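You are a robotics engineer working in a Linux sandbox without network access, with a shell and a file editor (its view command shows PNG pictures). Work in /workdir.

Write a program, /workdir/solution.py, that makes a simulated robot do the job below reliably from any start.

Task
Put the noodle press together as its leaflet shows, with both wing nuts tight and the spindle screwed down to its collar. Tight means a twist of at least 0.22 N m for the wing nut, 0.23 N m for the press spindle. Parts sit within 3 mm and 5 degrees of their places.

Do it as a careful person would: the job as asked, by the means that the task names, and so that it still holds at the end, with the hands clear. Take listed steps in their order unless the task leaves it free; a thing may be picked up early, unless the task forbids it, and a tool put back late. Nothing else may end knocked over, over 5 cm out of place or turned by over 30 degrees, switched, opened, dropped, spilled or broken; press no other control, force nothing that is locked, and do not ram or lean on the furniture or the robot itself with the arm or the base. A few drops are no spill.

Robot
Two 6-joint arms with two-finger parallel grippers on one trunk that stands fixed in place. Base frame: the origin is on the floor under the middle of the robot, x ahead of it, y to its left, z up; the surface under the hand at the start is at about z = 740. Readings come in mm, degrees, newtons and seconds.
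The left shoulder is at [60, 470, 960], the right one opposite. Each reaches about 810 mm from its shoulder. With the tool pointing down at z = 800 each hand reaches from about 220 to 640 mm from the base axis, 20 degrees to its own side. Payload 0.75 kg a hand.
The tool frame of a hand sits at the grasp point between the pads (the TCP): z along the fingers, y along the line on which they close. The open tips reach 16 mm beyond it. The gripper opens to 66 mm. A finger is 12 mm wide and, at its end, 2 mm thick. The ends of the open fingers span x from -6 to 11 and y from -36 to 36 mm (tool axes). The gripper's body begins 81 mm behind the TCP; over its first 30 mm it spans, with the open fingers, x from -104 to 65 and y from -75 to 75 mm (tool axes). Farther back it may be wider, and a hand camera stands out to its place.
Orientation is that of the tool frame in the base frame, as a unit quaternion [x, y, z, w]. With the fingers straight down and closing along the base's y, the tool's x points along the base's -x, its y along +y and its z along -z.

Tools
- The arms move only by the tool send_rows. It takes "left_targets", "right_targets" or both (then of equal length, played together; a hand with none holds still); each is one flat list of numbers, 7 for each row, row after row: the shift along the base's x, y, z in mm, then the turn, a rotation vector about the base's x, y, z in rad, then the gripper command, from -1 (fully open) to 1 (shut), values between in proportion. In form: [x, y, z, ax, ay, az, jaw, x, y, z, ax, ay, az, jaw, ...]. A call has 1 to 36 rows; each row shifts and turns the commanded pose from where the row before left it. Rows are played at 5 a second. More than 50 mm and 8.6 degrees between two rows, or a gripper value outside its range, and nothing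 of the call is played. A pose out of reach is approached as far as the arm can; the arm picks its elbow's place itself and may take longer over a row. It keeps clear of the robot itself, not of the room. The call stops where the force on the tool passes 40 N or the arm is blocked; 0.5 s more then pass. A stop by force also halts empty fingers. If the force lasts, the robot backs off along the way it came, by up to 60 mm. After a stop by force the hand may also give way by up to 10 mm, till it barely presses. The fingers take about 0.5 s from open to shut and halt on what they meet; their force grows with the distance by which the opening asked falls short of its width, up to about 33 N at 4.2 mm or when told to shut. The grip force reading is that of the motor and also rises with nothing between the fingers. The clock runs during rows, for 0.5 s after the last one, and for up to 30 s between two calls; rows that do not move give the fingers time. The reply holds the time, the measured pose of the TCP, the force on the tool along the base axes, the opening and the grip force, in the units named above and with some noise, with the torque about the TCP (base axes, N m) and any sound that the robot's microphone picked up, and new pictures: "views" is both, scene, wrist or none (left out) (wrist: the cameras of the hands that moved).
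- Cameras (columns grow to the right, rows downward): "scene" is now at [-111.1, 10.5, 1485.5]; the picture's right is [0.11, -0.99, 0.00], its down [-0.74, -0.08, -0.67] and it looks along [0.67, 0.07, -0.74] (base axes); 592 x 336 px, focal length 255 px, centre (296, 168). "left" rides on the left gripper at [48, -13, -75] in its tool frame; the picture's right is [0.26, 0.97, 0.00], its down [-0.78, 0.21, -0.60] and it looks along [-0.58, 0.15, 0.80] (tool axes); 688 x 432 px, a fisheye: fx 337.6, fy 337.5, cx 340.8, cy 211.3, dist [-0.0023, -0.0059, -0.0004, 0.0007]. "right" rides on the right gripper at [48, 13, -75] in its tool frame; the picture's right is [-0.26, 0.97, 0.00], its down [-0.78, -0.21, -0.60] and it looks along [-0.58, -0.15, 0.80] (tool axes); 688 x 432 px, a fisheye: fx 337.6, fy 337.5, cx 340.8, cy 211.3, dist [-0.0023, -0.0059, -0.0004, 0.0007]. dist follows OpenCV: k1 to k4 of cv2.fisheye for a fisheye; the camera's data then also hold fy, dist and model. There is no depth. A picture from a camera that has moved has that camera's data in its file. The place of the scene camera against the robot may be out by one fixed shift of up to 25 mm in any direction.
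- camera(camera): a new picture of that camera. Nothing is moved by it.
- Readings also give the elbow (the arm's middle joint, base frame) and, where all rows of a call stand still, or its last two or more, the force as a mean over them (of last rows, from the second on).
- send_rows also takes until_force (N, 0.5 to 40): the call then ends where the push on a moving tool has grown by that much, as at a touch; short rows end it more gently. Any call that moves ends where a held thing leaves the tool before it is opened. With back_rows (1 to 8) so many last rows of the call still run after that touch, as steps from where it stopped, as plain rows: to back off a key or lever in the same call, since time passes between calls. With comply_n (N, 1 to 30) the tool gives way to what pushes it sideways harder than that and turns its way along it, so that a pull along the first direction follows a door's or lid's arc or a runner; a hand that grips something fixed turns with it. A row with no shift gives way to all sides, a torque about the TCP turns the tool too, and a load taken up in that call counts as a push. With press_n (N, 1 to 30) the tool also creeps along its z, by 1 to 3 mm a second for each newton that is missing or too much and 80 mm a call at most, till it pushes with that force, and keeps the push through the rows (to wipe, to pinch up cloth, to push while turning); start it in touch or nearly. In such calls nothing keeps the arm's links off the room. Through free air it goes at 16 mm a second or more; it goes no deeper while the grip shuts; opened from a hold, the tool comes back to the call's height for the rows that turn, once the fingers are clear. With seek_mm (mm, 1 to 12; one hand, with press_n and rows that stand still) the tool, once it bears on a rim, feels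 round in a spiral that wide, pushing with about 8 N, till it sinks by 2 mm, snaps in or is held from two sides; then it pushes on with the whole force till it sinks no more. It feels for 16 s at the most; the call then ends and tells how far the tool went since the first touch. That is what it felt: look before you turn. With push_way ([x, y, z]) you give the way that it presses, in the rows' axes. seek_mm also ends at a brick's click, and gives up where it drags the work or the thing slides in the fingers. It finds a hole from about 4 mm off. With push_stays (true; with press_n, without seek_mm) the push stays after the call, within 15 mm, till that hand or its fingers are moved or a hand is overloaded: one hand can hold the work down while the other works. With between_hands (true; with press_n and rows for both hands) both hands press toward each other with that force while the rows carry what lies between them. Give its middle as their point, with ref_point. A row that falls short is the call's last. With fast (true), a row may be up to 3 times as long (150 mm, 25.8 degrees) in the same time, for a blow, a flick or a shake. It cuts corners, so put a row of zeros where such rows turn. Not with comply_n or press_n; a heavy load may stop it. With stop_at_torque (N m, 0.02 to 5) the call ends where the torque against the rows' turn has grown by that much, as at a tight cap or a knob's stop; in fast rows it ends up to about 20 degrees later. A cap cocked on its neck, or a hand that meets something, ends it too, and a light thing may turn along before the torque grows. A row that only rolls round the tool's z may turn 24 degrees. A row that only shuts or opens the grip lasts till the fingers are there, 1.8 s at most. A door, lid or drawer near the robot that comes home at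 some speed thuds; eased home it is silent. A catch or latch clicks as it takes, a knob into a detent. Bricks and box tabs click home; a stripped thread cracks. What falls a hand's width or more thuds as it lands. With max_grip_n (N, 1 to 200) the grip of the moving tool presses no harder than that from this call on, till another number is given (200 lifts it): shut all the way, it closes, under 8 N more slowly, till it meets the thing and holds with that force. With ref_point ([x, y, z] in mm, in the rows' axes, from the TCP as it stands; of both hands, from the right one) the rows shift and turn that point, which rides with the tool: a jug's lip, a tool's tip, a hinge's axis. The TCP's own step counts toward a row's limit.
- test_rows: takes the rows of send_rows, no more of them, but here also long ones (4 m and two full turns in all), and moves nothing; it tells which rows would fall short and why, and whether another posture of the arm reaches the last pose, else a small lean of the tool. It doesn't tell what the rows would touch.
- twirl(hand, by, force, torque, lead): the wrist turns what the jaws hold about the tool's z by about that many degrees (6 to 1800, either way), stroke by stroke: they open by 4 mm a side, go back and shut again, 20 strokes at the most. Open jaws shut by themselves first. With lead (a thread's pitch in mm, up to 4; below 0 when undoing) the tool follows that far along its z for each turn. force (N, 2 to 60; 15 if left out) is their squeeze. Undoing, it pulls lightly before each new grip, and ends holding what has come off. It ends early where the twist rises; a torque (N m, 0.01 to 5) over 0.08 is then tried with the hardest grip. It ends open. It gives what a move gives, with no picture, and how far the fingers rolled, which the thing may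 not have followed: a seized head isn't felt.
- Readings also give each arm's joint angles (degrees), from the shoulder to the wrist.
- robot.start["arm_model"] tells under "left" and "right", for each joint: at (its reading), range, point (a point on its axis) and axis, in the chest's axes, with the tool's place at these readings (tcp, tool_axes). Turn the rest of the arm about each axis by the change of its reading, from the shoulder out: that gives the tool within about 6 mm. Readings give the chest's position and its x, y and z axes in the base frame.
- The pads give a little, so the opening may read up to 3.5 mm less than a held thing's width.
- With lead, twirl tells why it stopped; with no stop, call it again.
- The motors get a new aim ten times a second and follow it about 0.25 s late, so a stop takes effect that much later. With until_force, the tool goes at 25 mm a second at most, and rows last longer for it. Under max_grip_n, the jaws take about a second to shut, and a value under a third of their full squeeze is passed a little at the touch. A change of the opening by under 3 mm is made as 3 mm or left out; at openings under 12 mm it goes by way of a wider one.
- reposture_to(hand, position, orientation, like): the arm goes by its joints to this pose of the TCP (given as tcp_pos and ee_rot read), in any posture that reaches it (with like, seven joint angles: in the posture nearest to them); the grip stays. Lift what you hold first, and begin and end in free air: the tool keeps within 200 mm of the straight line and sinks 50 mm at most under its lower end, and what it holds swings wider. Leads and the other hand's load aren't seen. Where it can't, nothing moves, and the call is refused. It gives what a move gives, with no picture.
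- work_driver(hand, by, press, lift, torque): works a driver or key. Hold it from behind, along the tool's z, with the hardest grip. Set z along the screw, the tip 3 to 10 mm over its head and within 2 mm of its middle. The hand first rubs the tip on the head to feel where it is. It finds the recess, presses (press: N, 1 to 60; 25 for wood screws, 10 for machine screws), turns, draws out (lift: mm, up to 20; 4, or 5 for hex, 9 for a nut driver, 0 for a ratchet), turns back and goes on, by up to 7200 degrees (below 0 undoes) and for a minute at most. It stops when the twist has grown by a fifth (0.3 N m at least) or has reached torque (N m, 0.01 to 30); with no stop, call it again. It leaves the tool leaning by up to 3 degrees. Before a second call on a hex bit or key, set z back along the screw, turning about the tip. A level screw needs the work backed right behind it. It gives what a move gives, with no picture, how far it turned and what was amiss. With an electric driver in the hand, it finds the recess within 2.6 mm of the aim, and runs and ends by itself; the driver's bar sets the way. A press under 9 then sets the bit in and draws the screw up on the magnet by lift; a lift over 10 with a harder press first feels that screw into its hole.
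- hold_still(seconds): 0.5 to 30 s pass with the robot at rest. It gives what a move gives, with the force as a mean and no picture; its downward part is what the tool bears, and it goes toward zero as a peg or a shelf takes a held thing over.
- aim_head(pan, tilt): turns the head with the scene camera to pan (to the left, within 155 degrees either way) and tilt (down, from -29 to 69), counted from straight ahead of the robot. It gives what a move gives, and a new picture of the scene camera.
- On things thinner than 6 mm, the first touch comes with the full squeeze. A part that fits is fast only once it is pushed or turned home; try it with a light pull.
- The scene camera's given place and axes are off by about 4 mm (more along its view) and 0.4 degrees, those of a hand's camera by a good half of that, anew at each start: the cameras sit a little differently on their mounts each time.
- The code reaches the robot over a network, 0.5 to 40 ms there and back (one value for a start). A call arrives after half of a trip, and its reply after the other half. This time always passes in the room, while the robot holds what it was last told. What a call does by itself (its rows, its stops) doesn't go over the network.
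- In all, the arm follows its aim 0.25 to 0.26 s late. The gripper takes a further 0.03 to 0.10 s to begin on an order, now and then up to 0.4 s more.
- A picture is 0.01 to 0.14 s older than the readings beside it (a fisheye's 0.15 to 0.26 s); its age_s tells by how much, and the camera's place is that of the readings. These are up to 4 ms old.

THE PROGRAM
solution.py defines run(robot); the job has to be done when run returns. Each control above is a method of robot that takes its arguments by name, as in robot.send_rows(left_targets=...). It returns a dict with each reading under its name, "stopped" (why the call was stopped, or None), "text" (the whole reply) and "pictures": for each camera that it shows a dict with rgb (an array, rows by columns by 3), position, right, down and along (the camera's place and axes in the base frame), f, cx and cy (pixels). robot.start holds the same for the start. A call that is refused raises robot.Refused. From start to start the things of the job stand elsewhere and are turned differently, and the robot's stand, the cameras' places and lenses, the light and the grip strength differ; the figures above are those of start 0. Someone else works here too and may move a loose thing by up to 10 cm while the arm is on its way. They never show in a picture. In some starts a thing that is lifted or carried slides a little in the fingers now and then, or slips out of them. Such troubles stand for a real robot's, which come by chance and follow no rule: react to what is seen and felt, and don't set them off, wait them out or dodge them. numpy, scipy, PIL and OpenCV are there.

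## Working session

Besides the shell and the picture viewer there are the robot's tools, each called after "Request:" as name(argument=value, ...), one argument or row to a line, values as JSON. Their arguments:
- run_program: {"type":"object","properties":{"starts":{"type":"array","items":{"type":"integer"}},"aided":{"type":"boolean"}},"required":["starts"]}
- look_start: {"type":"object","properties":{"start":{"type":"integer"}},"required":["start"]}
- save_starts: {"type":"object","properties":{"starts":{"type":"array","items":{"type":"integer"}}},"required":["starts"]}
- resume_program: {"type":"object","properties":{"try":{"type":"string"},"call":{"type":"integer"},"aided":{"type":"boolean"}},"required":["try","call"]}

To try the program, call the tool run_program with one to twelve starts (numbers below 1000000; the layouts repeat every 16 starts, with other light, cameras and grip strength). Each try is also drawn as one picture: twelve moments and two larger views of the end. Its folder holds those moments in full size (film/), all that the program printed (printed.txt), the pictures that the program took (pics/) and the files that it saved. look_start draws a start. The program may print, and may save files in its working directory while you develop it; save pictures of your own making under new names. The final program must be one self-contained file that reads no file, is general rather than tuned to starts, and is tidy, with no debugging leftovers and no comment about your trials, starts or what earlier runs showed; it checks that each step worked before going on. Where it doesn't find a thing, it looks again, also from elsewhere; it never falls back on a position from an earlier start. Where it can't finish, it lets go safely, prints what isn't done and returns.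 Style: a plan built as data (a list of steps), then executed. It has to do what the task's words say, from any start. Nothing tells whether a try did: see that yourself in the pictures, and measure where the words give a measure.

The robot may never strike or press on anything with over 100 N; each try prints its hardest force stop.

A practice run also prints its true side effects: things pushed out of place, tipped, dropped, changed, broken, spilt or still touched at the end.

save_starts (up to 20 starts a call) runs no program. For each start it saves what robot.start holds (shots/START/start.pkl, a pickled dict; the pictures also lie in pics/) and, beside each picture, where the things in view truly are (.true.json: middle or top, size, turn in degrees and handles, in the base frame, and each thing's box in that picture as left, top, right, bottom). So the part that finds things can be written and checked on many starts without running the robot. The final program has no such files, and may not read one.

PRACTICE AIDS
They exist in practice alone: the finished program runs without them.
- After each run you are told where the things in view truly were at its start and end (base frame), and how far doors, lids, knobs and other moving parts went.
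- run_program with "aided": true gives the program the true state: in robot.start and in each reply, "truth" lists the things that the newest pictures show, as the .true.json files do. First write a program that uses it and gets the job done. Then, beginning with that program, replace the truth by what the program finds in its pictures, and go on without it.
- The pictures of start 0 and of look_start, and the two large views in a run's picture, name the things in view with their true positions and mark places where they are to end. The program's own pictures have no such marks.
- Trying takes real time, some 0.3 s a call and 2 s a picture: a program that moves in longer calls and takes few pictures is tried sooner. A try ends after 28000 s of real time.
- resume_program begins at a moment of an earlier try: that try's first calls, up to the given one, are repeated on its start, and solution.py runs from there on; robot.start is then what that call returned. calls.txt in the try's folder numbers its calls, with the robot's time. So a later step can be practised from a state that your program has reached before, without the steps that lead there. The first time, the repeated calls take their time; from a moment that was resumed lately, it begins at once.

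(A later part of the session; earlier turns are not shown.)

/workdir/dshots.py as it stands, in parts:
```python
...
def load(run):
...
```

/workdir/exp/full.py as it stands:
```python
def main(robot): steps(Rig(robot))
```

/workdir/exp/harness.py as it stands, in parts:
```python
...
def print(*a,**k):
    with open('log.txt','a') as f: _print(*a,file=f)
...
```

Request:
run_program(
  starts=[2,3,5,11,14,15,13,1],
  aided=true,
)

```text
start 2: the program ran to its end; ended at 638 s after 225 calls; force stops 0; side effects: none; picture: runs/037_start2/film.png
truly, at the start (base frame, mm): cradle plate middle [342.0, 290.0, 759.0], turned -90.0 degrees; noodle die middle [578.0, 184.0, 764.0], turned 144.0 degrees; press barrel middle [572.0, 295.0, 789.0], turned -90.0 degrees; piston middle [512.0, 365.0, 781.0], turned -90.0 degrees; spacer sleeve middle [527.0, -157.0, 807.0], turned -90.0 degrees; spacer sleeve middle [527.0, -207.0, 807.0], turned -90.0 degrees; cross bar middle [432.0, 290.0, 760.0], turned -90.0 degrees; wing nut middle [589.0, -24.0, 760.0], turned -71.0 degrees; wing nut middle [292.0, -44.0, 760.0], turned 84.0 degrees; press spindle middle [527.0, -265.0, 803.0], turned 0.0 degrees; press base middle [457.0, 40.0, 857.0], turned -90.0 degrees; noodle press board middle [457.0, 40.0, 746.0], turned -90.0 degrees; drying stand middle [527.0, -215.0, 775.0], turned -90.0 degrees; staff t-shirt middle [624.0, 572.0, 784.0], its own corners (two of the hem, then the upper outer ends) [[530.0, 564.0, 744.0], [635.0, 591.0, 742.0], [544.0, 443.0, 752.0], [554.0, 632.0, 741.0]], the middle of its top edge [735.0, 540.0, 745.0], 12% lying open
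truly, at the end (base frame, mm): noodle die middle [578.0, 184.0, 764.0], turned 144.0 degrees; press barrel middle [572.0, 295.0, 789.0], turned -90.0 degrees; piston middle [512.0, 365.0, 781.0], turned -90.0 degrees; spacer sleeve middle [527.0, -157.0, 807.0], turned -90.0 degrees; spacer sleeve middle [527.0, -207.0, 807.0], turned -90.0 degrees; cross bar middle [432.0, 290.0, 760.0], turned -90.0 degrees; wing nut middle [351.0, -14.0, 760.0], turned 116.0 degrees; wing nut middle [354.0, -120.0, 763.0], turned 59.0 degrees; press spindle middle [527.0, -265.0, 803.0], turned 0.0 degrees; press base middle [457.0, 40.0, 857.0], turned -90.0 degrees; noodle press board middle [457.0, 40.0, 746.0], turned -90.0 degrees; drying stand middle [527.0, -215.0, 775.0], turned -90.0 degrees; noodle press leaflet middle [780.0, 26.0, 873.0], turned -92.0 degrees
sim s by step 0:18 1:55
oFFoooFoFo
real 910 s, cpu 124, calls 225

start 3: the program ran to its end; ended at 1072 s after 314 calls; force stops 0; side effects: press nut1 on the floor; picture: runs/037_start3/film.png
truly, at the start (base frame, mm): cradle plate middle [276.0, 287.0, 759.0], turned -110.0 degrees; noodle die middle [256.0, -68.0, 764.0], turned 1.0 degrees; press barrel middle [443.0, 227.0, 789.0], turned -15.0 degrees; piston middle [438.0, 337.0, 781.0], turned 103.0 degrees; spacer sleeve middle [477.0, -207.0, 807.0], turned -90.0 degrees; spacer sleeve middle [477.0, -257.0, 807.0], turned -90.0 degrees; cross bar middle [375.0, 318.0, 760.0], turned 86.0 degrees; wing nut middle [221.0, 31.0, 748.0], turned -109.0 degrees; wing nut middle [394.0, -243.0, 761.0], turned -118.0 degrees; press spindle middle [477.0, -315.0, 803.0], turned 0.0 degrees; press base middle [407.0, -10.0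, 857.0], turned -90.0 degrees; noodle press board middle [407.0, -10.0, 746.0], turned -90.0 degrees; drying stand middle [477.0, -265.0, 775.0], turned -90.0 degrees; noodle press leaflet middle [722.0, -21.0, 873.0], turned -91.0 degrees
truly, at the end (base frame, mm): cradle plate middle [276.0, 287.0, 759.0], turned -110.0 degrees; noodle die middle [256.0, -68.0, 764.0], turned 1.0 degrees; press barrel middle [443.0, 227.0, 789.0], turned -15.0 degrees; piston middle [438.0, 337.0, 781.0], turned 103.0 degrees; spacer sleeve middle [477.0, -207.0, 807.0], turned -90.0 degrees; spacer sleeve middle [477.0, -257.0, 807.0], turned -90.0 degrees; cross bar middle [375.0, 318.0, 760.0], turned 86.0 degrees; wing nut middle [273.0, -171.0, 763.0], turned -76.0 degrees; press spindle middle [477.0, -315.0, 803.0], turned 0.0 degrees; press base middle [407.0, -10.0, 857.0], turned -90.0 degrees; noodle press board middle [407.0, -10.0, 746.0], turned -90.0 degrees; drying stand middle [477.0, -265.0, 775.0], turned -90.0 degrees; staff t-shirt middle [574.0, 522.0, 784.0], its own corners (two of the hem, then the upper outer ends) [[480.0, 514.0, 744.0], [585.0, 541.0, 742.0], [494.0, 393.0, 752.0], [504.0, 582.0, 741.0]], the middle of its top edge [685.0, 490.0, 745.0], 12% lying open
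sim s by step 0:18 1:96
FoFoSoFoFo
real 1360 s, cpu 262, calls 314

start 5: the program ran to its end; ended at 149 s after 40 calls; force stops 0; side effects: press nut1 is still touched; picture: runs/037_start5/film.png
truly, at the start (base frame, mm): cradle plate middle [292.0, 140.0, 759.0], turned -90.0 degrees; noodle die middle [467.0, 70.0, 764.0], turned -90.0 degrees; press barrel middle [526.0, 224.0, 789.0], turned 179.0 degrees; piston middle [430.0, 303.0, 769.0], turned -20.0 degrees; spacer sleeve middle [477.0, -307.0, 807.0], turned -90.0 degrees; spacer sleeve middle [477.0, -357.0, 807.0], turned -90.0 degrees; cross bar middle [362.0, 159.0, 760.0], turned -95.0 degrees; wing nut middle [228.0, -178.0, 750.0], turned 0.0 degrees; wing nut middle [374.0, -344.0, 761.0], turned -167.0 degrees; press spindle middle [477.0, -415.0, 803.0], turned 0.0 degrees; press base middle [407.0, -110.0, 857.0], turned -90.0 degrees; noodle press board middle [407.0, -110.0, 746.0], turned -90.0 degrees; drying stand middle [477.0, -365.0, 775.0], turned -90.0 degrees
truly, at the end (base frame, mm): cradle plate middle [292.0, 140.0, 759.0], turned -90.0 degrees; noodle die middle [467.0, 70.0, 764.0], turned -90.0 degrees; press barrel middle [526.0, 224.0, 789.0], turned 179.0 degrees; piston middle [430.0, 303.0, 769.0], turned -20.0 degrees; spacer sleeve middle [477.0, -307.0, 807.0], turned -90.0 degrees; spacer sleeve middle [477.0, -357.0, 807.0], turned -90.0 degrees; cross bar middle [362.0, 159.0, 760.0], turned -95.0 degrees; wing nut middle [227.0, -184.0, 782.0], turned 8.0 degrees; wing nut middle [377.0, -344.0, 760.0], turned -167.0 degrees; press spindle middle [477.0, -415.0, 803.0], turned 0.0 degrees; press base middle [407.0, -110.0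, 857.0], turned -90.0 degrees; noodle press board middle [407.0, -110.0, 746.0], turned -90.0 degrees; drying stand middle [477.0, -365.0, 775.0], turned -90.0 degrees; staff t-shirt middle [574.0, 422.0, 784.0], its own corners (two of the hem, then the upper outer ends) [[480.0, 414.0, 744.0], [584.0, 441.0, 742.0], [493.0, 293.0, 752.0], [504.0, 482.0, 741.0]], the middle of its top edge [685.0, 390.0, 745.0], 12% lying open; folded staff t-shirt middle [407.0, 681.0, 769.0], turned -89.0 degrees; folded staff t-shirt middle [402.0, 675.0, 750.0], turned -91.0 degrees
sim s by step 0:19 1:54
e "solution.py", line 2306, in recover
    stand_clear(rig)
    ~~~~~~~~~~~^^^^^
  File "solution.py", line 2299, in stand_clear
    put_away(rig, hand)
    ~~~~~~~~^^^^^^^^^^^
  File "solution.py", line 1940, in put_away
    raise Setback("there is no place to put the %s down" % name)
<run_path>.Setback: there is no place to put the nut left down

real 427 s, cpu 88, calls 40

start 11: the program ran to its end; ended at 311 s after 106 calls; force stops 0; side effects: press nut1 is still touched; picture: runs/037_start11/film.png
truly, at the start (base frame, mm): cradle plate middle [323.0, 373.0, 759.0], turned 95.0 degrees; noodle die middle [304.0, 92.0, 764.0], turned -161.0 degrees; press barrel middle [568.0, 408.0, 789.0], turned -42.0 degrees; piston middle [397.0, 515.0, 760.0], turned -176.0 degrees; spacer sleeve middle [527.0, -107.0, 807.0], turned -90.0 degrees; spacer sleeve middle [527.0, -157.0, 807.0], turned -90.0 degrees; cross bar middle [432.0, 340.0, 760.0], turned -90.0 degrees; wing nut middle [427.0, -45.0, 761.0], turned 176.0 degrees; wing nut middle [281.0, -47.0, 750.0], turned 60.0 degrees; press spindle middle [527.0, -215.0, 803.0], turned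 0.0 degrees; press base middle [457.0, 90.0, 857.0], turned -90.0 degrees; noodle press board middle [457.0, 90.0, 746.0], turned -90.0 degrees; drying stand middle [527.0, -165.0, 775.0], turned -90.0 degrees; noodle press leaflet middle [757.0, 39.0, 873.0], turned -86.0 degrees
truly, at the end (base frame, mm): cradle plate middle [323.0, 373.0, 759.0], turned 95.0 degrees; noodle die middle [304.0, 92.0, 764.0], turned -161.0 degrees; press barrel middle [568.0, 408.0, 789.0], turned -42.0 degrees; piston middle [397.0, 515.0, 760.0], turned -176.0 degrees; spacer sleeve middle [527.0, -107.0, 807.0], turned -90.0 degrees; spacer sleeve middle [527.0, -157.0, 807.0], turned -90.0 degrees; cross bar middle [432.0, 340.0, 760.0], turned -90.0 degrees; wing nut middle [319.0, -173.0, 793.0], turned -135.0 degrees; wing nut middle [315.0, -10.0, 760.0], turned 65.0 degrees; press spindle middle [527.0, -215.0, 803.0], turned 0.0 degrees; drying stand middle [527.0, -165.0, 775.0], turned -90.0 degrees; press base middle [457.0, 90.0, 857.0], turned -90.0 degrees; noodle press board middle [457.0, 90.0, 746.0], turned -90.0 degrees
sim s by step 0:19 1:93
 "solution.py", line 2306, in recover
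    stand_clear(rig)
    ~~~~~~~~~~~^^^^^
  File "solution.py", line 2299, in stand_clear
    put_away(rig, hand)
    ~~~~~~~~^^^^^^^^^^^
  File "solution.py", line 1940, in put_away
    raise Setback("there is no place to put the %s down" % name)
<run_path>.Setback: there is no place to put the nut right down

real 619 s, cpu 124, calls 106

start 14: the program ran to its end; ended at 534 s after 175 calls; force stops 0; side effects: none; picture: runs/037_start14/film.png
truly, at the start (base frame, mm): cradle plate middle [385.0, 322.0, 759.0], turned -85.0 degrees; noodle die middle [326.0, 77.0, 760.0], turned -17.0 degrees; press barrel middle [531.0, 398.0, 777.0], turned -179.0 degrees; piston middle [622.0, 334.0, 781.0], turned 162.0 degrees; spacer sleeve middle [577.0, -207.0, 807.0], turned -90.0 degrees; spacer sleeve middle [577.0, -257.0, 807.0], turned -90.0 degrees; cross bar middle [554.0, 266.0, 760.0], turned 81.0 degrees; wing nut middle [460.0, -389.0, 750.0], turned 97.0 degrees; wing nut middle [399.0, -45.0, 761.0], turned -86.0 degrees; press spindle middle [577.0, -315.0, 803.0], turned 0.0 degrees; press base middle [507.0, -10.0, 857.0], turned -90.0 degrees; noodle press board middle [507.0, -10.0, 746.0], turned -90.0 degrees; drying stand middle [577.0, -265.0, 775.0], turned -90.0 degrees
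truly, at the end (base frame, mm): cradle plate middle [385.0, 322.0, 759.0], turned -85.0 degrees; noodle die middle [326.0, 77.0, 760.0], turned -17.0 degrees; press barrel middle [531.0, 398.0, 777.0], turned -179.0 degrees; piston middle [622.0, 334.0, 781.0], turned 162.0 degrees; spacer sleeve middle [577.0, -207.0, 807.0], turned -90.0 degrees; spacer sleeve middle [577.0, -257.0, 807.0], turned -90.0 degrees; cross bar middle [554.0, 266.0, 760.0], turned 81.0 degrees; wing nut middle [370.0, -208.0, 760.0], turned -37.0 degrees; wing nut middle [426.0, -47.0, 763.0], turned 2.0 degrees; press spindle middle [577.0, -315.0, 803.0], turned 0.0 degrees; press base middle [507.0, -10.0, 857.0], turned -90.0 degrees; noodle press board middle [507.0, -10.0, 746.0], turned -90.0 degrees; drying stand middle [577.0, -265.0, 775.0], turned -90.0 degrees; noodle press leaflet middle [822.0, -71.0, 873.0], turned -81.0 degrees
sim s by step 0:21 1:55
FoFoFoFoFF
real 815 s, cpu 133, calls 175

start 15: the program ran to its end; ended at 780 s after 244 calls; force stops 0; side effects: none; picture: runs/037_start15/film.png
truly, at the start (base frame, mm): cradle plate middle [292.0, 339.0, 759.0], turned -99.0 degrees; noodle die middle [241.0, 171.0, 764.0], turned -30.0 degrees; press barrel middle [491.0, 299.0, 789.0], turned -90.0 degrees; piston middle [472.0, 369.0, 781.0], turned -135.0 degrees; spacer sleeve middle [477.0, -157.0, 807.0], turned -90.0 degrees; spacer sleeve middle [477.0, -207.0, 807.0], turned -90.0 degrees; cross bar middle [382.0, 290.0, 760.0], turned -90.0 degrees; wing nut middle [224.0, -36.0, 749.0], turned 63.0 degrees; wing nut middle [282.0, 85.0, 761.0], turned 101.0 degrees; press spindle middle [477.0, -265.0, 803.0], turned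 0.0 degrees; press base middle [407.0, 40.0, 857.0], turned -90.0 degrees; noodle press board middle [407.0, 40.0, 746.0], turned -90.0 degrees; drying stand middle [477.0, -215.0, 775.0], turned -90.0 degrees; noodle press leaflet middle [730.0, 10.0, 873.0], turned -101.0 degrees; staff t-shirt middle [574.0, 572.0, 784.0], its own corners (two of the hem, then the upper outer ends) [[480.0, 564.0, 744.0], [585.0, 591.0, 742.0], [494.0, 443.0, 752.0], [504.0, 632.0, 741.0]], the middle of its top edge [685.0, 540.0, 745.0], 12% lying open
truly, at the end (base frame, mm): cradle plate middle [292.0, 339.0, 759.0], turned -99.0 degrees; noodle die middle [241.0, 171.0, 764.0], turned -30.0 degrees; press barrel middle [491.0, 299.0, 789.0], turned -90.0 degrees; piston middle [472.0, 369.0, 781.0], turned -135.0 degrees; spacer sleeve middle [477.0, -157.0, 807.0], turned -90.0 degrees; spacer sleeve middle [477.0, -207.0, 807.0], turned -90.0 degrees; cross bar middle [382.0, 290.0, 760.0], turned -90.0 degrees; wing nut middle [662.0, -422.0, 748.0], turned -172.0 degrees; wing nut middle [286.0, -103.0, 763.0], turned 14.0 degrees; press spindle middle [477.0, -265.0, 803.0], turned 0.0 degrees; press base middle [407.0, 40.0, 857.0], turned -90.0 degrees; noodle press board middle [407.0, 40.0, 746.0], turned -90.0 degrees; drying stand middle [477.0, -215.0, 775.0], turned -90.0 degrees
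sim s by step 0:19 1:54
FFoFoFoFoF
real 1087 s, cpu 164, calls 244

start 13: the program ran to its end; ended at 635 s after 235 calls; force stops 0; side effects: none; picture: runs/037_start13/film.png
truly, at the start (base frame, mm): cradle plate middle [392.0, 340.0, 759.0], turned -90.0 degrees; noodle die middle [617.0, 261.0, 764.0], turned -11.0 degrees; press barrel middle [583.0, 398.0, 789.0], turned 29.0 degrees; piston middle [509.0, 497.0, 769.0], turned 48.0 degrees; spacer sleeve middle [577.0, -107.0, 807.0], turned -90.0 degrees; spacer sleeve middle [577.0, -157.0, 807.0], turned -90.0 degrees; cross bar middle [482.0, 340.0, 760.0], turned -90.0 degrees; wing nut middle [348.0, -55.0, 761.0], turned -55.0 degrees; press spindle middle [577.0, -215.0, 803.0], turned 0.0 degrees; press base middle [507.0, 90.0, 857.0], turned -90.0 degrees; noodle press board middle [507.0, 90.0, 746.0], turned -90.0 degrees
truly, at the end (base frame, mm): cradle plate middle [392.0, 340.0, 759.0], turned -90.0 degrees; noodle die middle [617.0, 261.0, 764.0], turned -11.0 degrees; press barrel middle [583.0, 398.0, 789.0], turned 29.0 degrees; piston middle [509.0, 497.0, 769.0], turned 48.0 degrees; spacer sleeve middle [577.0, -107.0, 807.0], turned -90.0 degrees; spacer sleeve middle [577.0, -157.0, 807.0], turned -90.0 degrees; cross bar middle [482.0, 340.0, 760.0], turned -90.0 degrees; wing nut middle [373.0, -10.0, 763.0], turned -105.0 degrees; wing nut middle [463.0, -89.0, 763.0], turned -122.0 degrees; press spindle middle [577.0, -215.0, 803.0], turned -1.0 degrees; press base middle [507.0, 90.0, 857.0], turned -90.0 degrees; noodle press board middle [507.0, 90.0, 746.0], turned -90.0 degrees; drying stand middle [577.0, -165.0, 775.0], turned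 -90.0 degrees
sim s by step 0:21 1:58
ooooFooooo
real 941 s, cpu 101, calls 235

start 1: the program ran to its end; ended at 1282 s after 354 calls; force stops 0; side effects: none; picture: runs/037_start1/film.png
truly, at the start (base frame, mm): cradle plate middle [242.0, 340.0, 759.0], turned -90.0 degrees; noodle die middle [419.0, 301.0, 764.0], turned 91.0 degrees; press barrel middle [331.0, 516.0, 765.0], turned -6.0 degrees; piston middle [467.0, 412.0, 781.0], turned 126.0 degrees; spacer sleeve middle [427.0, -107.0, 807.0], turned -90.0 degrees; spacer sleeve middle [427.0, -157.0, 807.0], turned -90.0 degrees; cross bar middle [332.0, 340.0, 760.0], turned -90.0 degrees; wing nut middle [240.0, -21.0, 761.0], turned 90.0 degrees; wing nut middle [329.0, -55.0, 761.0], turned 121.0 degrees; press spindle middle [427.0, -215.0, 803.0], turned 0.0 degrees; press base middle [357.0, 90.0, 857.0], turned -90.0 degrees; noodle press board middle [357.0, 90.0, 746.0], turned -90.0 degrees; drying stand middle [427.0, -165.0, 775.0], turned -90.0 degrees; staff t-shirt middle [524.0, 623.0, 784.0], its own corners (two of the hem, then the upper outer ends) [[430.0, 614.0, 744.0], [534.0, 642.0, 742.0], [443.0, 493.0, 752.0], [454.0, 682.0, 741.0]], the middle of its top edge [635.0, 590.0, 745.0], 12% lying open; noodle press leaflet middle [653.0, 194.0, 873.0], turned -88.0 degrees
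truly, at the end (base frame, mm): cradle plate middle [242.0, 340.0, 759.0], turned -90.0 degrees; noodle die middle [419.0, 301.0, 764.0], turned 91.0 degrees; press barrel middle [331.0, 516.0, 765.0], turned -6.0 degrees; piston middle [467.0, 412.0, 781.0], turned 126.0 degrees; spacer sleeve middle [460.0, -94.0, 807.0], turned -77.0 degrees; spacer sleeve middle [462.0, -143.0, 807.0], turned -82.0 degrees; cross bar middle [332.0, 340.0, 760.0], turned -90.0 degrees; wing nut middle [187.0, 28.0, 758.0], turned -75.0 degrees; wing nut middle [251.0, -71.0, 763.0], turned 134.0 degrees; press spindle middle [466.0, -203.0, 803.0], turned -4.0 degrees; press base middle [357.0, 90.0, 857.0], turned -90.0 degrees; noodle press board middle [357.0, 90.0, 746.0], turned -90.0 degrees; noodle press leaflet middle [653.0, 194.0, 873.0], turned -88.0 degrees; drying stand middle [462.0, -152.0, 775.0], turned -88.0 degrees
sim s by step 0:19 1:66
oFFoFoFFoS
real 1552 s, cpu 298, calls 354
```

```bash
cd /workdir
for s in 2 3 5 11 14 15 13 1; do grep TRIAL runs/037_start$s/log.txt | sed "s/^TRIAL/$s/; s/the fingers missed the nu//; s/ off / /" | tr -s ' ' | cut -c1-135; done | sort -k7,7 -k13,13 -k9,9V | awk '{$6="";print}' | sed 's/\[ /[/g'
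```

```text
print('TRIAL',k,'setback',e); out.append('S'); recover(rig)   
print('TRIAL',k,'setback',e); out.append('S'); recover(rig)   
1 9 setback the nut  is nowhere to be seen
3 4 setback the nut  is nowhere to be seen
11 3 setback there is  place to put the nut right down
5 0 setback there is  place to put the nut left down
14 T1 z750 up88 roll+25  w12 y+4 tilt15 lean90 incl-2 skew90 full OK w0.0/12.0 [0.4 -0.1 -4.8] [-1.1 -0.5 -0.1]
14 T3 z761 up90 roll-19  w12 y+4 tilt19 lean90 incl-0 skew90 full OK w0.0/11.6 [-0.3 0.2 -3.2] [0.1 -3.6 0.5]
13 T1 z761 up91 roll+18  w12 y+4 tilt27 lean90 incl-1 skew90 full OK w0.0/11.6 [6. 0.2 -0.3] [0.3 3.9 2.8]
14 T9 z761 up91 roll+19  w12 y+4 tilt36 lean90 incl-1 skew90 full FAIL w0.0/18.4
13 T2 z761 up90 roll-18  w12 y+4 tilt48 lean90 incl-0 skew90 full OK w0.0/14.0 [-0.7 0.2 -2.5] [-1.1 -16. -0.2]
14 T5 z761 up89 roll+18  w12 y+4 tilt48 lean90 incl-1 skew90 full OK w0.0/13.6 [-0.7 0.1 -1.9] [1.5 -8.3 3. ]
15 T2 z761 up89 roll+22  w12 y+4 tilt8 lean90 incl-1 skew90 gentle OK w15.4/14.4 [0.3 1. -4.7] [1.9 2. 4.7]
11 T2 z761 up89 roll+17  w12 y+4 tilt33 lean90 incl+1 skew90 gentle FAIL w37.3/19.1
14 T7 z761 up90 roll+19  w12 y+4 tilt34 lean90 incl+0 skew90 gentle OK w14.0/13.6 [-0.9 -0. 0.4] [-2. -3.6 1. ]
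13 T6 z763 up0 roll+0  w39 y+2 tilt0 lean0 incl+0 skew10 full OK w0.0/38.6 [-1.7 0. -7.5] [-1.6 -0. 0.4]
2 T4 z763 up0 roll+0  w39 y-2 tilt0 lean0 incl+0 skew0 full OK w0.0/38.9 [-1.1 0.3 -5.5] [1.6 -0.1 0.3]
1 T3 z763 up0 roll+0  w39 y+2 tilt7 lean7 incl+0 skew10 full OK w0.0/38.5 [-1.9 0.1 -6.1] [-1. 0.3 1.2]
1 T1 z761 up90 roll-21  w39 y+6 tilt9 lean81 incl-1 skew20 full FAIL w0.0/13.5
1 T2 z761 up90 roll+18  w39 y-6 tilt9 lean81 incl-2 skew20 full FAIL w0.0/2.9
3 T5 z763 up0 roll+0  w39 y-2 tilt10 lean10 incl+0 skew0 full OK w0.0/39.0 [1.7 -0. -5.1] [-0.4 0.8 -0.1]
1 T0 z761 up90 roll-15  w39 y-6 tilt14 lean77 incl-5 skew10 full OK w0.0/38.4 [-1.7 -0.4 -2.6] [1.6 -0.3 1.1]
3 T2 z748 up121 roll+1  w39 y+6 tilt14 lean135 incl+1 skew0 full OK w0.0/39.0 [-0.4 0.1 -0.4] [1. 1.5 -1.9] FAIL w0.0/39.0 the nut le
11 T0 z751 up81 roll+23  w39 y+6 tilt17 lean70 incl+13 skew10 full OK w0.0/38.6 [2.6 -0.3 -1.4] [2.2 -1.1 -0.3]
13 T5 z763 up0 roll-0  w39 y+2 tilt20 lean20 incl-0 skew0 full OK w0.0/39.0 [-0.5 0. -6.6] [-0.3 -0.6 -0. ]
13 T8 z763 up0 roll-0  w39 y+6 tilt20 lean20 incl-0 skew0 full OK w0.0/38.9 [-2.3 -0.1 -5.9] [-1.1 0.1 -0.5]
15 T4 z763 up0 roll-0  w39 y-2 tilt20 lean20 incl-0 skew0 full OK w0.0/38.9 [1.1 -0. -6.1] [-0.6 0.7 0.8]
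15 T6 z763 up0 roll+0  w39 y+2 tilt20 lean20 incl+0 skew0 full OK w0.0/38.9 [-3.4 0.1 -4.8] [0.2 -0.2 0.3]
3 T9 z763 up0 roll-0  w39 y-2 tilt21 lean21 incl-0 skew10 full OK w0.0/38.6 [-4.6 0.1 -4.2] [-1.9 0.2 0.1]
13 T0 z761 up90 roll-0  w39 y-2 tilt22 lean70 incl+10 skew10 full OK w0.0/39.0 [-1.9 -0.1 2.1] [10.2 -3.2 -7. ]
3 T6 z772 up82 roll+0  w39 y-6 tilt33 lean115 incl+0 skew0 full FAIL w0.0/0.0 the nut left is not where
2 T3 z751 up0 roll+0  w39 y-2 tilt35 lean35 incl-0 skew10 full OK w0.0/37.7 [-2.5 -0.2 -5.3] [2.7 -0.4 0.6]
3 T7 z763 up0 roll+0  w39 y+6 tilt35 lean35 incl+0 skew10 full OK w0.0/38.2 [2.9 0.9 -3.8] [0.6 2.3 1.2]
1 T7 z763 up0 roll-0  w39 y-6 tilt45 lean45 incl-0 skew20 full FAIL w0.0/2.9
13 T3 z761 up90 roll+20  w39 y+6 tilt45 lean45 incl-0 skew20 full OK w0.0/38.0 [4. -1.4 -3.9] [0.3 0.5 1.2]
2 T2 z763 up0 roll-0  w39 y-2 tilt49 lean49 incl-0 skew10 full FAIL w0.0/0.8
2 T9 z763 up0 roll-0  w39 y-2 tilt49 lean49 incl-0 skew10 full OK w0.0/37.7 [-4.1 -0.6 -4.5] [-1.8 -2.2 -0. ]
14 T0 z761 up90 roll-0  w39 y-6 tilt50 lean40 incl-0 skew0 full FAIL w0.0/2.8
15 T3 z758 up90 roll-19  w39 y-6 tilt54 lean36 incl+1 skew20 full OK w0.0/37.4 [-2.2 -0.8 -4.3] [3.7 1.5 2. ] FAIL w0.0/37.4 the nut r
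15 T7 z759 up89 roll+23  w39 y-6 tilt55 lean144 incl+3 skew20 full FAIL w0.0/0.0 no free way for the left
3 T8 z770 up91 roll-14  w39 y-6 tilt60 lean144 incl-34 skew20 full FAIL w0.0/0.0 no free way for the left
14 T8 z763 up0 roll-0  w39 y-6 tilt144 lean144 incl-0 skew20 full FAIL w0.0/0.0 no free way for the left
2 T7 z763 up0 roll+0  w39 y+6 tilt0 lean0 incl+0 skew0 gentle OK w39.6/38.4 [-2.1 -0.4 -6.8] [-0.6 0.5 -0.9]
1 T8 z761 up0 roll-0  w39 y+2 tilt10 lean10 incl-0 skew0 gentle OK w39.4/38.9 [-0.6 -0.2 -6.2] [-0.5 1.2 0.8]
13 T9 z763 up0 roll-0  w39 y+2 tilt10 lean10 incl-0 skew0 gentle OK w39.6/39.0 [0.5 0.2 -7.3] [-0.2 -1.2 -0.3]
15 T8 z763 up0 roll+0  w39 y+2 tilt10 lean10 incl+0 skew0 gentle OK w39.6/38.9 [2.3 -0.2 -2.3] [-1.9 0.9 -0.3]
3 T3 z763 up0 roll+0  w39 y+2 tilt10 lean10 incl+0 skew0 gentle OK w39.8/39.0 [-0.5 -0.1 -6.3] [-0.7 -0.4 -0.5]
11 T1 z761 up90 roll-20  w39 y+6 tilt12 lean84 incl-10 skew10 gentle OK w39.9/39.3 [-0.1 0.5 -1.6] [-2.1 -0.7 -2.6]
15 T0 z761 up90 roll+0  w39 y-6 tilt15 lean75 incl+0 skew0 gentle FAIL w37.9/13.7
13 T4 z761 up90 roll+17  w39 y+6 tilt19 lean108 incl-3 skew20 gentle FAIL w37.4/13.3
13 T7 z763 up0 roll-0  w39 y-2 tilt20 lean20 incl-0 skew0 gentle OK w39.5/39.0 [-3.6 0.1 -5.5] [-0.4 1.3 0.2]
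1 T5 z763 up0 roll+0  w39 y+2 tilt21 lean21 incl+0 skew10 gentle OK w39.1/38.5 [-1.1 -0.3 -5.8] [-1.1 -0.3 -0.8]
2 T6 z763 up0 roll-0  w39 y-2 tilt21 lean21 incl-0 skew10 gentle OK w39.2/38.5 [-0.7 -0.2 -5.4] [0.5 0.4 -0. ] FAIL w39.2/38.5 the nu
2 T1 z761 up90 roll-21  w39 y-6 tilt27 lean63 incl-1 skew20 gentle FAIL w38.4/0.0
2 T5 z763 up0 roll+0  w39 y-2 tilt35 lean35 incl+0 skew0 gentle OK w39.5/38.9 [1.6 -0.1 -3. ] [1.2 -2.3 -1.7]
1 T6 z768 up89 roll+28  w39 y-6 tilt37 lean126 incl+8 skew20 gentle FAIL w39.8/0.0
2 T8 z761 up111 roll-4  w39 y-6 tilt38 lean144 incl-23 skew20 gentle FAIL w0.0/0.0 no free way for the left
15 T1 z750 up88 roll+21  w39 y-6 tilt46 lean42 incl+11 skew10 gentle OK w39.4/38.4 [-0. 0.6 2.8] [-1.3 2.9 0.8] FAIL w39.4/38.4 the nu
3 T1 z761 up90 roll-16  w39 y-6 tilt48 lean42 incl-6 skew10 gentle OK w39.8/39.0 [-0.3 -0.4 -2.3] [0.6 -0.1 -1.9]
2 T0 z761 up90 roll-19  w39 y-6 tilt49 lean42 incl-9 skew10 gentle OK w39.2/38.6 [1.4 -0.9 -2.8] [-0.1 1.1 -0.8]
3 T0 z759 up90 roll+0  w39 y-6 tilt50 lean40 incl+0 skew0 gentle OK w38.2/37.8 [-1.7 0.3 -3.6] [2.9 -2. -3.6] FAIL w38.2/37.8 the nut
1 T4 z763 up82 roll+3  w39 y+6 tilt52 lean133 incl-7 skew10 gentle FAIL w0.0/0.0 the nut left is not where
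15 T9 z759 up89 roll+21  w39 y-6 tilt55 lean144 incl+1 skew20 gentle FAIL w0.0/0.0 no free way for the left
15 T5 z762 up89 roll+29  w39 y-6 tilt56 lean144 incl+9 skew20 gentle FAIL w0.0/0.0 no free way for the left
14 T2 z763 up0 roll-0  w39 y-6 tilt144 lean144 incl-0 skew20 gentle FAIL w0.0/0.0 no free way for the left
14 T4 z763 up0 roll+0  w39 y-6 tilt144 lean144 incl+0 skew20 gentle FAIL w0.0/0.0 no free way for the left
14 T6 z763 up0 roll+0  w39 y-6 tilt144 lean144 incl+0 skew20 gentle FAIL w0.0/0.0 no free way for the left
```

```bash
cd /workdir && cat > t2.py <<'EOF'
exec(open('/workdir/dshots.py').read())
import sys
for run in sys.argv[1:]:
    L=pickle.load(open('/workdir/runs/%s/log.pkl'%run,'rb')); last={}
    for i,(n,nm,a,r) in enumerate(L):
        if r['stopped'] and 'left the tool' in r['stopped']:
            h='left' if 'left_targets' in a else 'right'; p=L[i-1][3]
            nuts=[]
            for n2,_,_,r2 in L[i:i+14]:
                for t in r2.get('truth') or []:
                    if t['name']=='wing nut' and t['centre'] not in nuts: nuts.append(t['centre'])
            print(run[-7:],n,r['stopped'][:18],'of',len(a[h+'_targets'])//7,'tcp',r[h+'_tcp_pos'],'w',[x[3][h+'_gripper_width'] for x in L[i-3:i+1]],'nuts',np.array(nuts[:3]).astype(int).tolist())
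        for t in r.get('truth') or []:
            if t['name']=='drying stand':
                if 'stand' in last and np.linalg.norm(np.array(t['centre'])-last['stand'])>2: print(run[-7:],'stand moved by call',n,'since',last['n'],t['centre'])
                last['stand']=np.array(t['centre']); last['n']=n
EOF
python3 t2.py 037_start2 037_start3 037_start15 037_start1 034_start10 034_start14; grep -n "lay \|examine" runs/037_start3/log.txt | sed -n '7,30p' | grep "left" | cut -c1-120;  grep -n "lay \|examine\|TRIAL" runs/037_start1/log.txt | sed -n '18,40p' | grep -v examine| cut -c1-110
```

```text
_start2 58 stopped in row 3 ( of 3 tcp [299.0, -37.7, 770.7] w [51.5, 51.4, 38.4, 0.0] nuts [[322, -141, 763], [267, -36, 751]]
_start2 166 stopped in row 14  of 23 tcp [344.7, 56.6, 930.0] w [38.5, 38.5, 38.5, 0.0] nuts [[351, -14, 760], [337, -159, 763]]
_start3 44 stopped in row 6 ( of 21 tcp [390.0, -265.3, 822.7] w [37.8, 37.8, 37.8, 0.0] nuts [[221, 31, 748], [384, -265, 760]]
_start3 112 stopped in row 7 ( of 18 tcp [228.1, 103.9, 918.4] w [39.0, 39.0, 39.0, 0.0] nuts [[320, -16, 30], [273, -171, 763], [384, -65, 8]]
start15 36 stopped in row 2 ( of 3 tcp [285.0, 84.5, 770.9] w [52.1, 52.1, 37.9, 13.7] nuts [[224, -36, 749], [281, 86, 772], [270, 57, 764]]
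start15 62 stopped in row 8 ( of 8 tcp [288.4, -113.8, 773.8] w [38.4, 38.4, 38.4, 2.9] nuts [[272, -85, 763], [274, 58, 760], [307, -438, 1035]]
start15 111 stopped in row 8 ( of 8 tcp [339.5, -128.5, 766.2] w [37.2, 37.2, 37.2, 2.9] nuts [[662, -422, 748], [360, -151, 764], [360, -152, 763]]
_start1 stand moved by call 236 since 235 [430.0, -166.0, 775.0]
_start1 237 stopped in row 3 ( of 3 tcp [406.5, -212.4, 777.5] w [51.4, 51.4, 39.8, 0.0] nuts [[187, 28, 758], [478, 12, 763]]
_start1 stand moved by call 237 since 236 [447.0, -148.0, 775.0]
_start1 stand moved by call 239 since 238 [450.0, -148.0, 776.0]
_start1 stand moved by call 241 since 239 [462.0, -154.0, 775.0]
_start1 stand moved by call 324 since 323 [466.0, -153.0, 780.0]
_start1 stand moved by call 326 since 325 [462.0, -152.0, 775.0]
start10 299 stopped in row 5 ( of 19 tcp [512.0, 212.5, 837.3] w [50.0, 31.6, 31.6, 0.0] nuts [[420, -140, 760], [376, -292, 760]]
start10 512 stopped in row 9 ( of 9 tcp [507.6, -130.4, 980.3] w [37.6, 37.6, 37.6, 15.6] nuts [[508, 10, 958], [517, -134, 967], [601, -248, 770]]
start10 564 stopped in row 17  of 26 tcp [414.2, -108.9, 932.0] w [51.8, 37.6, 37.6, 0.0] nuts [[508, 10, 958], [389, -180, 760]]
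start10 864 stopped in row 3 ( of 3 tcp [511.6, -62.3, 982.3] w [42.4, 42.6, 42.6, 41.6] nuts [[508, 11, 958], [508, -129, 958]]
29:    lay nut left at[ 394 -245  761] t90 err[ 0.4 -2.4  0.2] y-118 t90 dz1.2 
43:    lay nut left at[ 395 -244  759] t90 err[ 0.9 -0.8 -2.2] y-118 t90 dz-0.3 
44:    examine nut left True (4s)
73:    examine nut left False (4s)
84:    lay nut left at[219  30 748] t121 err[-1.7 -1.1  0.4] y-109 t124 dz2.0 
85:    examine nut left True (5s)
119:    examine nut left False (7s)
130:    examine nut left False (5s)
134:    examine nut left False (8s)
161:    examine nut left False (5s)
165:    lay nut left at[ 471 -200  772] t82 err[ 202.4 -226.8    9.1] y60 t0 dz0.0 
166:    examine nut left True (5s)
184:    examine nut left False (5s)
192:    lay nut left at[ 495 -201  770] t91 err[ 221.6 -230.3    7.3] y145 t0 dz0.0 
70:    lay nut right at[397 -53 763] t0 err[ 0.2 -2.  -0.2] y-16 t0 dz1.0 
77:TRIAL T3 z763 up0 roll+0 | w39 y+2 tilt7 lean7 incl+0 skew10 full OK w0.0/38.5 off [-1.9  0.1 -6.1] [-1.   
104:    lay nut left at[ 401 -111  763] t82 err[87.  19.1 -0.5] y60 t0 dz0.0 
109:TRIAL T4 z763 up82 roll+3 | w39 y+6 tilt52 lean133 incl-7 skew10 gentle FAIL w0.0/0.0 the nut left is not 
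113:    lay nut right at[ 314 -130  763] t0 err[-0.3 -0.4 -0.1] y60 t0 dz2.0 
121:TRIAL T5 z763 up0 roll+0 | w39 y+2 tilt21 lean21 incl+0 skew10 gentle OK w39.1/38.5 off [-1.1 -0.3 -5.8] [
144:    lay nut left at[ 403 -222  768] t89 err[ -75.2 -234.1    5.5] y134 t0 dz0.0 
151:TRIAL T6 z768 up89 roll+28 | w39 y-6 tilt37 lean126 incl+8 skew20 gentle FAIL w39.8/0.0 the fingers missed
154:    lay nut right at[478  12 763] t0 err[-0.3 -0.3 -0.1] y134 t0 dz2.0 
161:TRIAL T7 z763 up0 roll-0 | w39 y-6 tilt45 lean45 incl-0 skew20 full FAIL w0.0/2.9 the fingers missed the n
173:    lay nut left at[468   7 761] t0 err[-0.4  0.4 -1.6] y-155 t0 dz-0.0 
```

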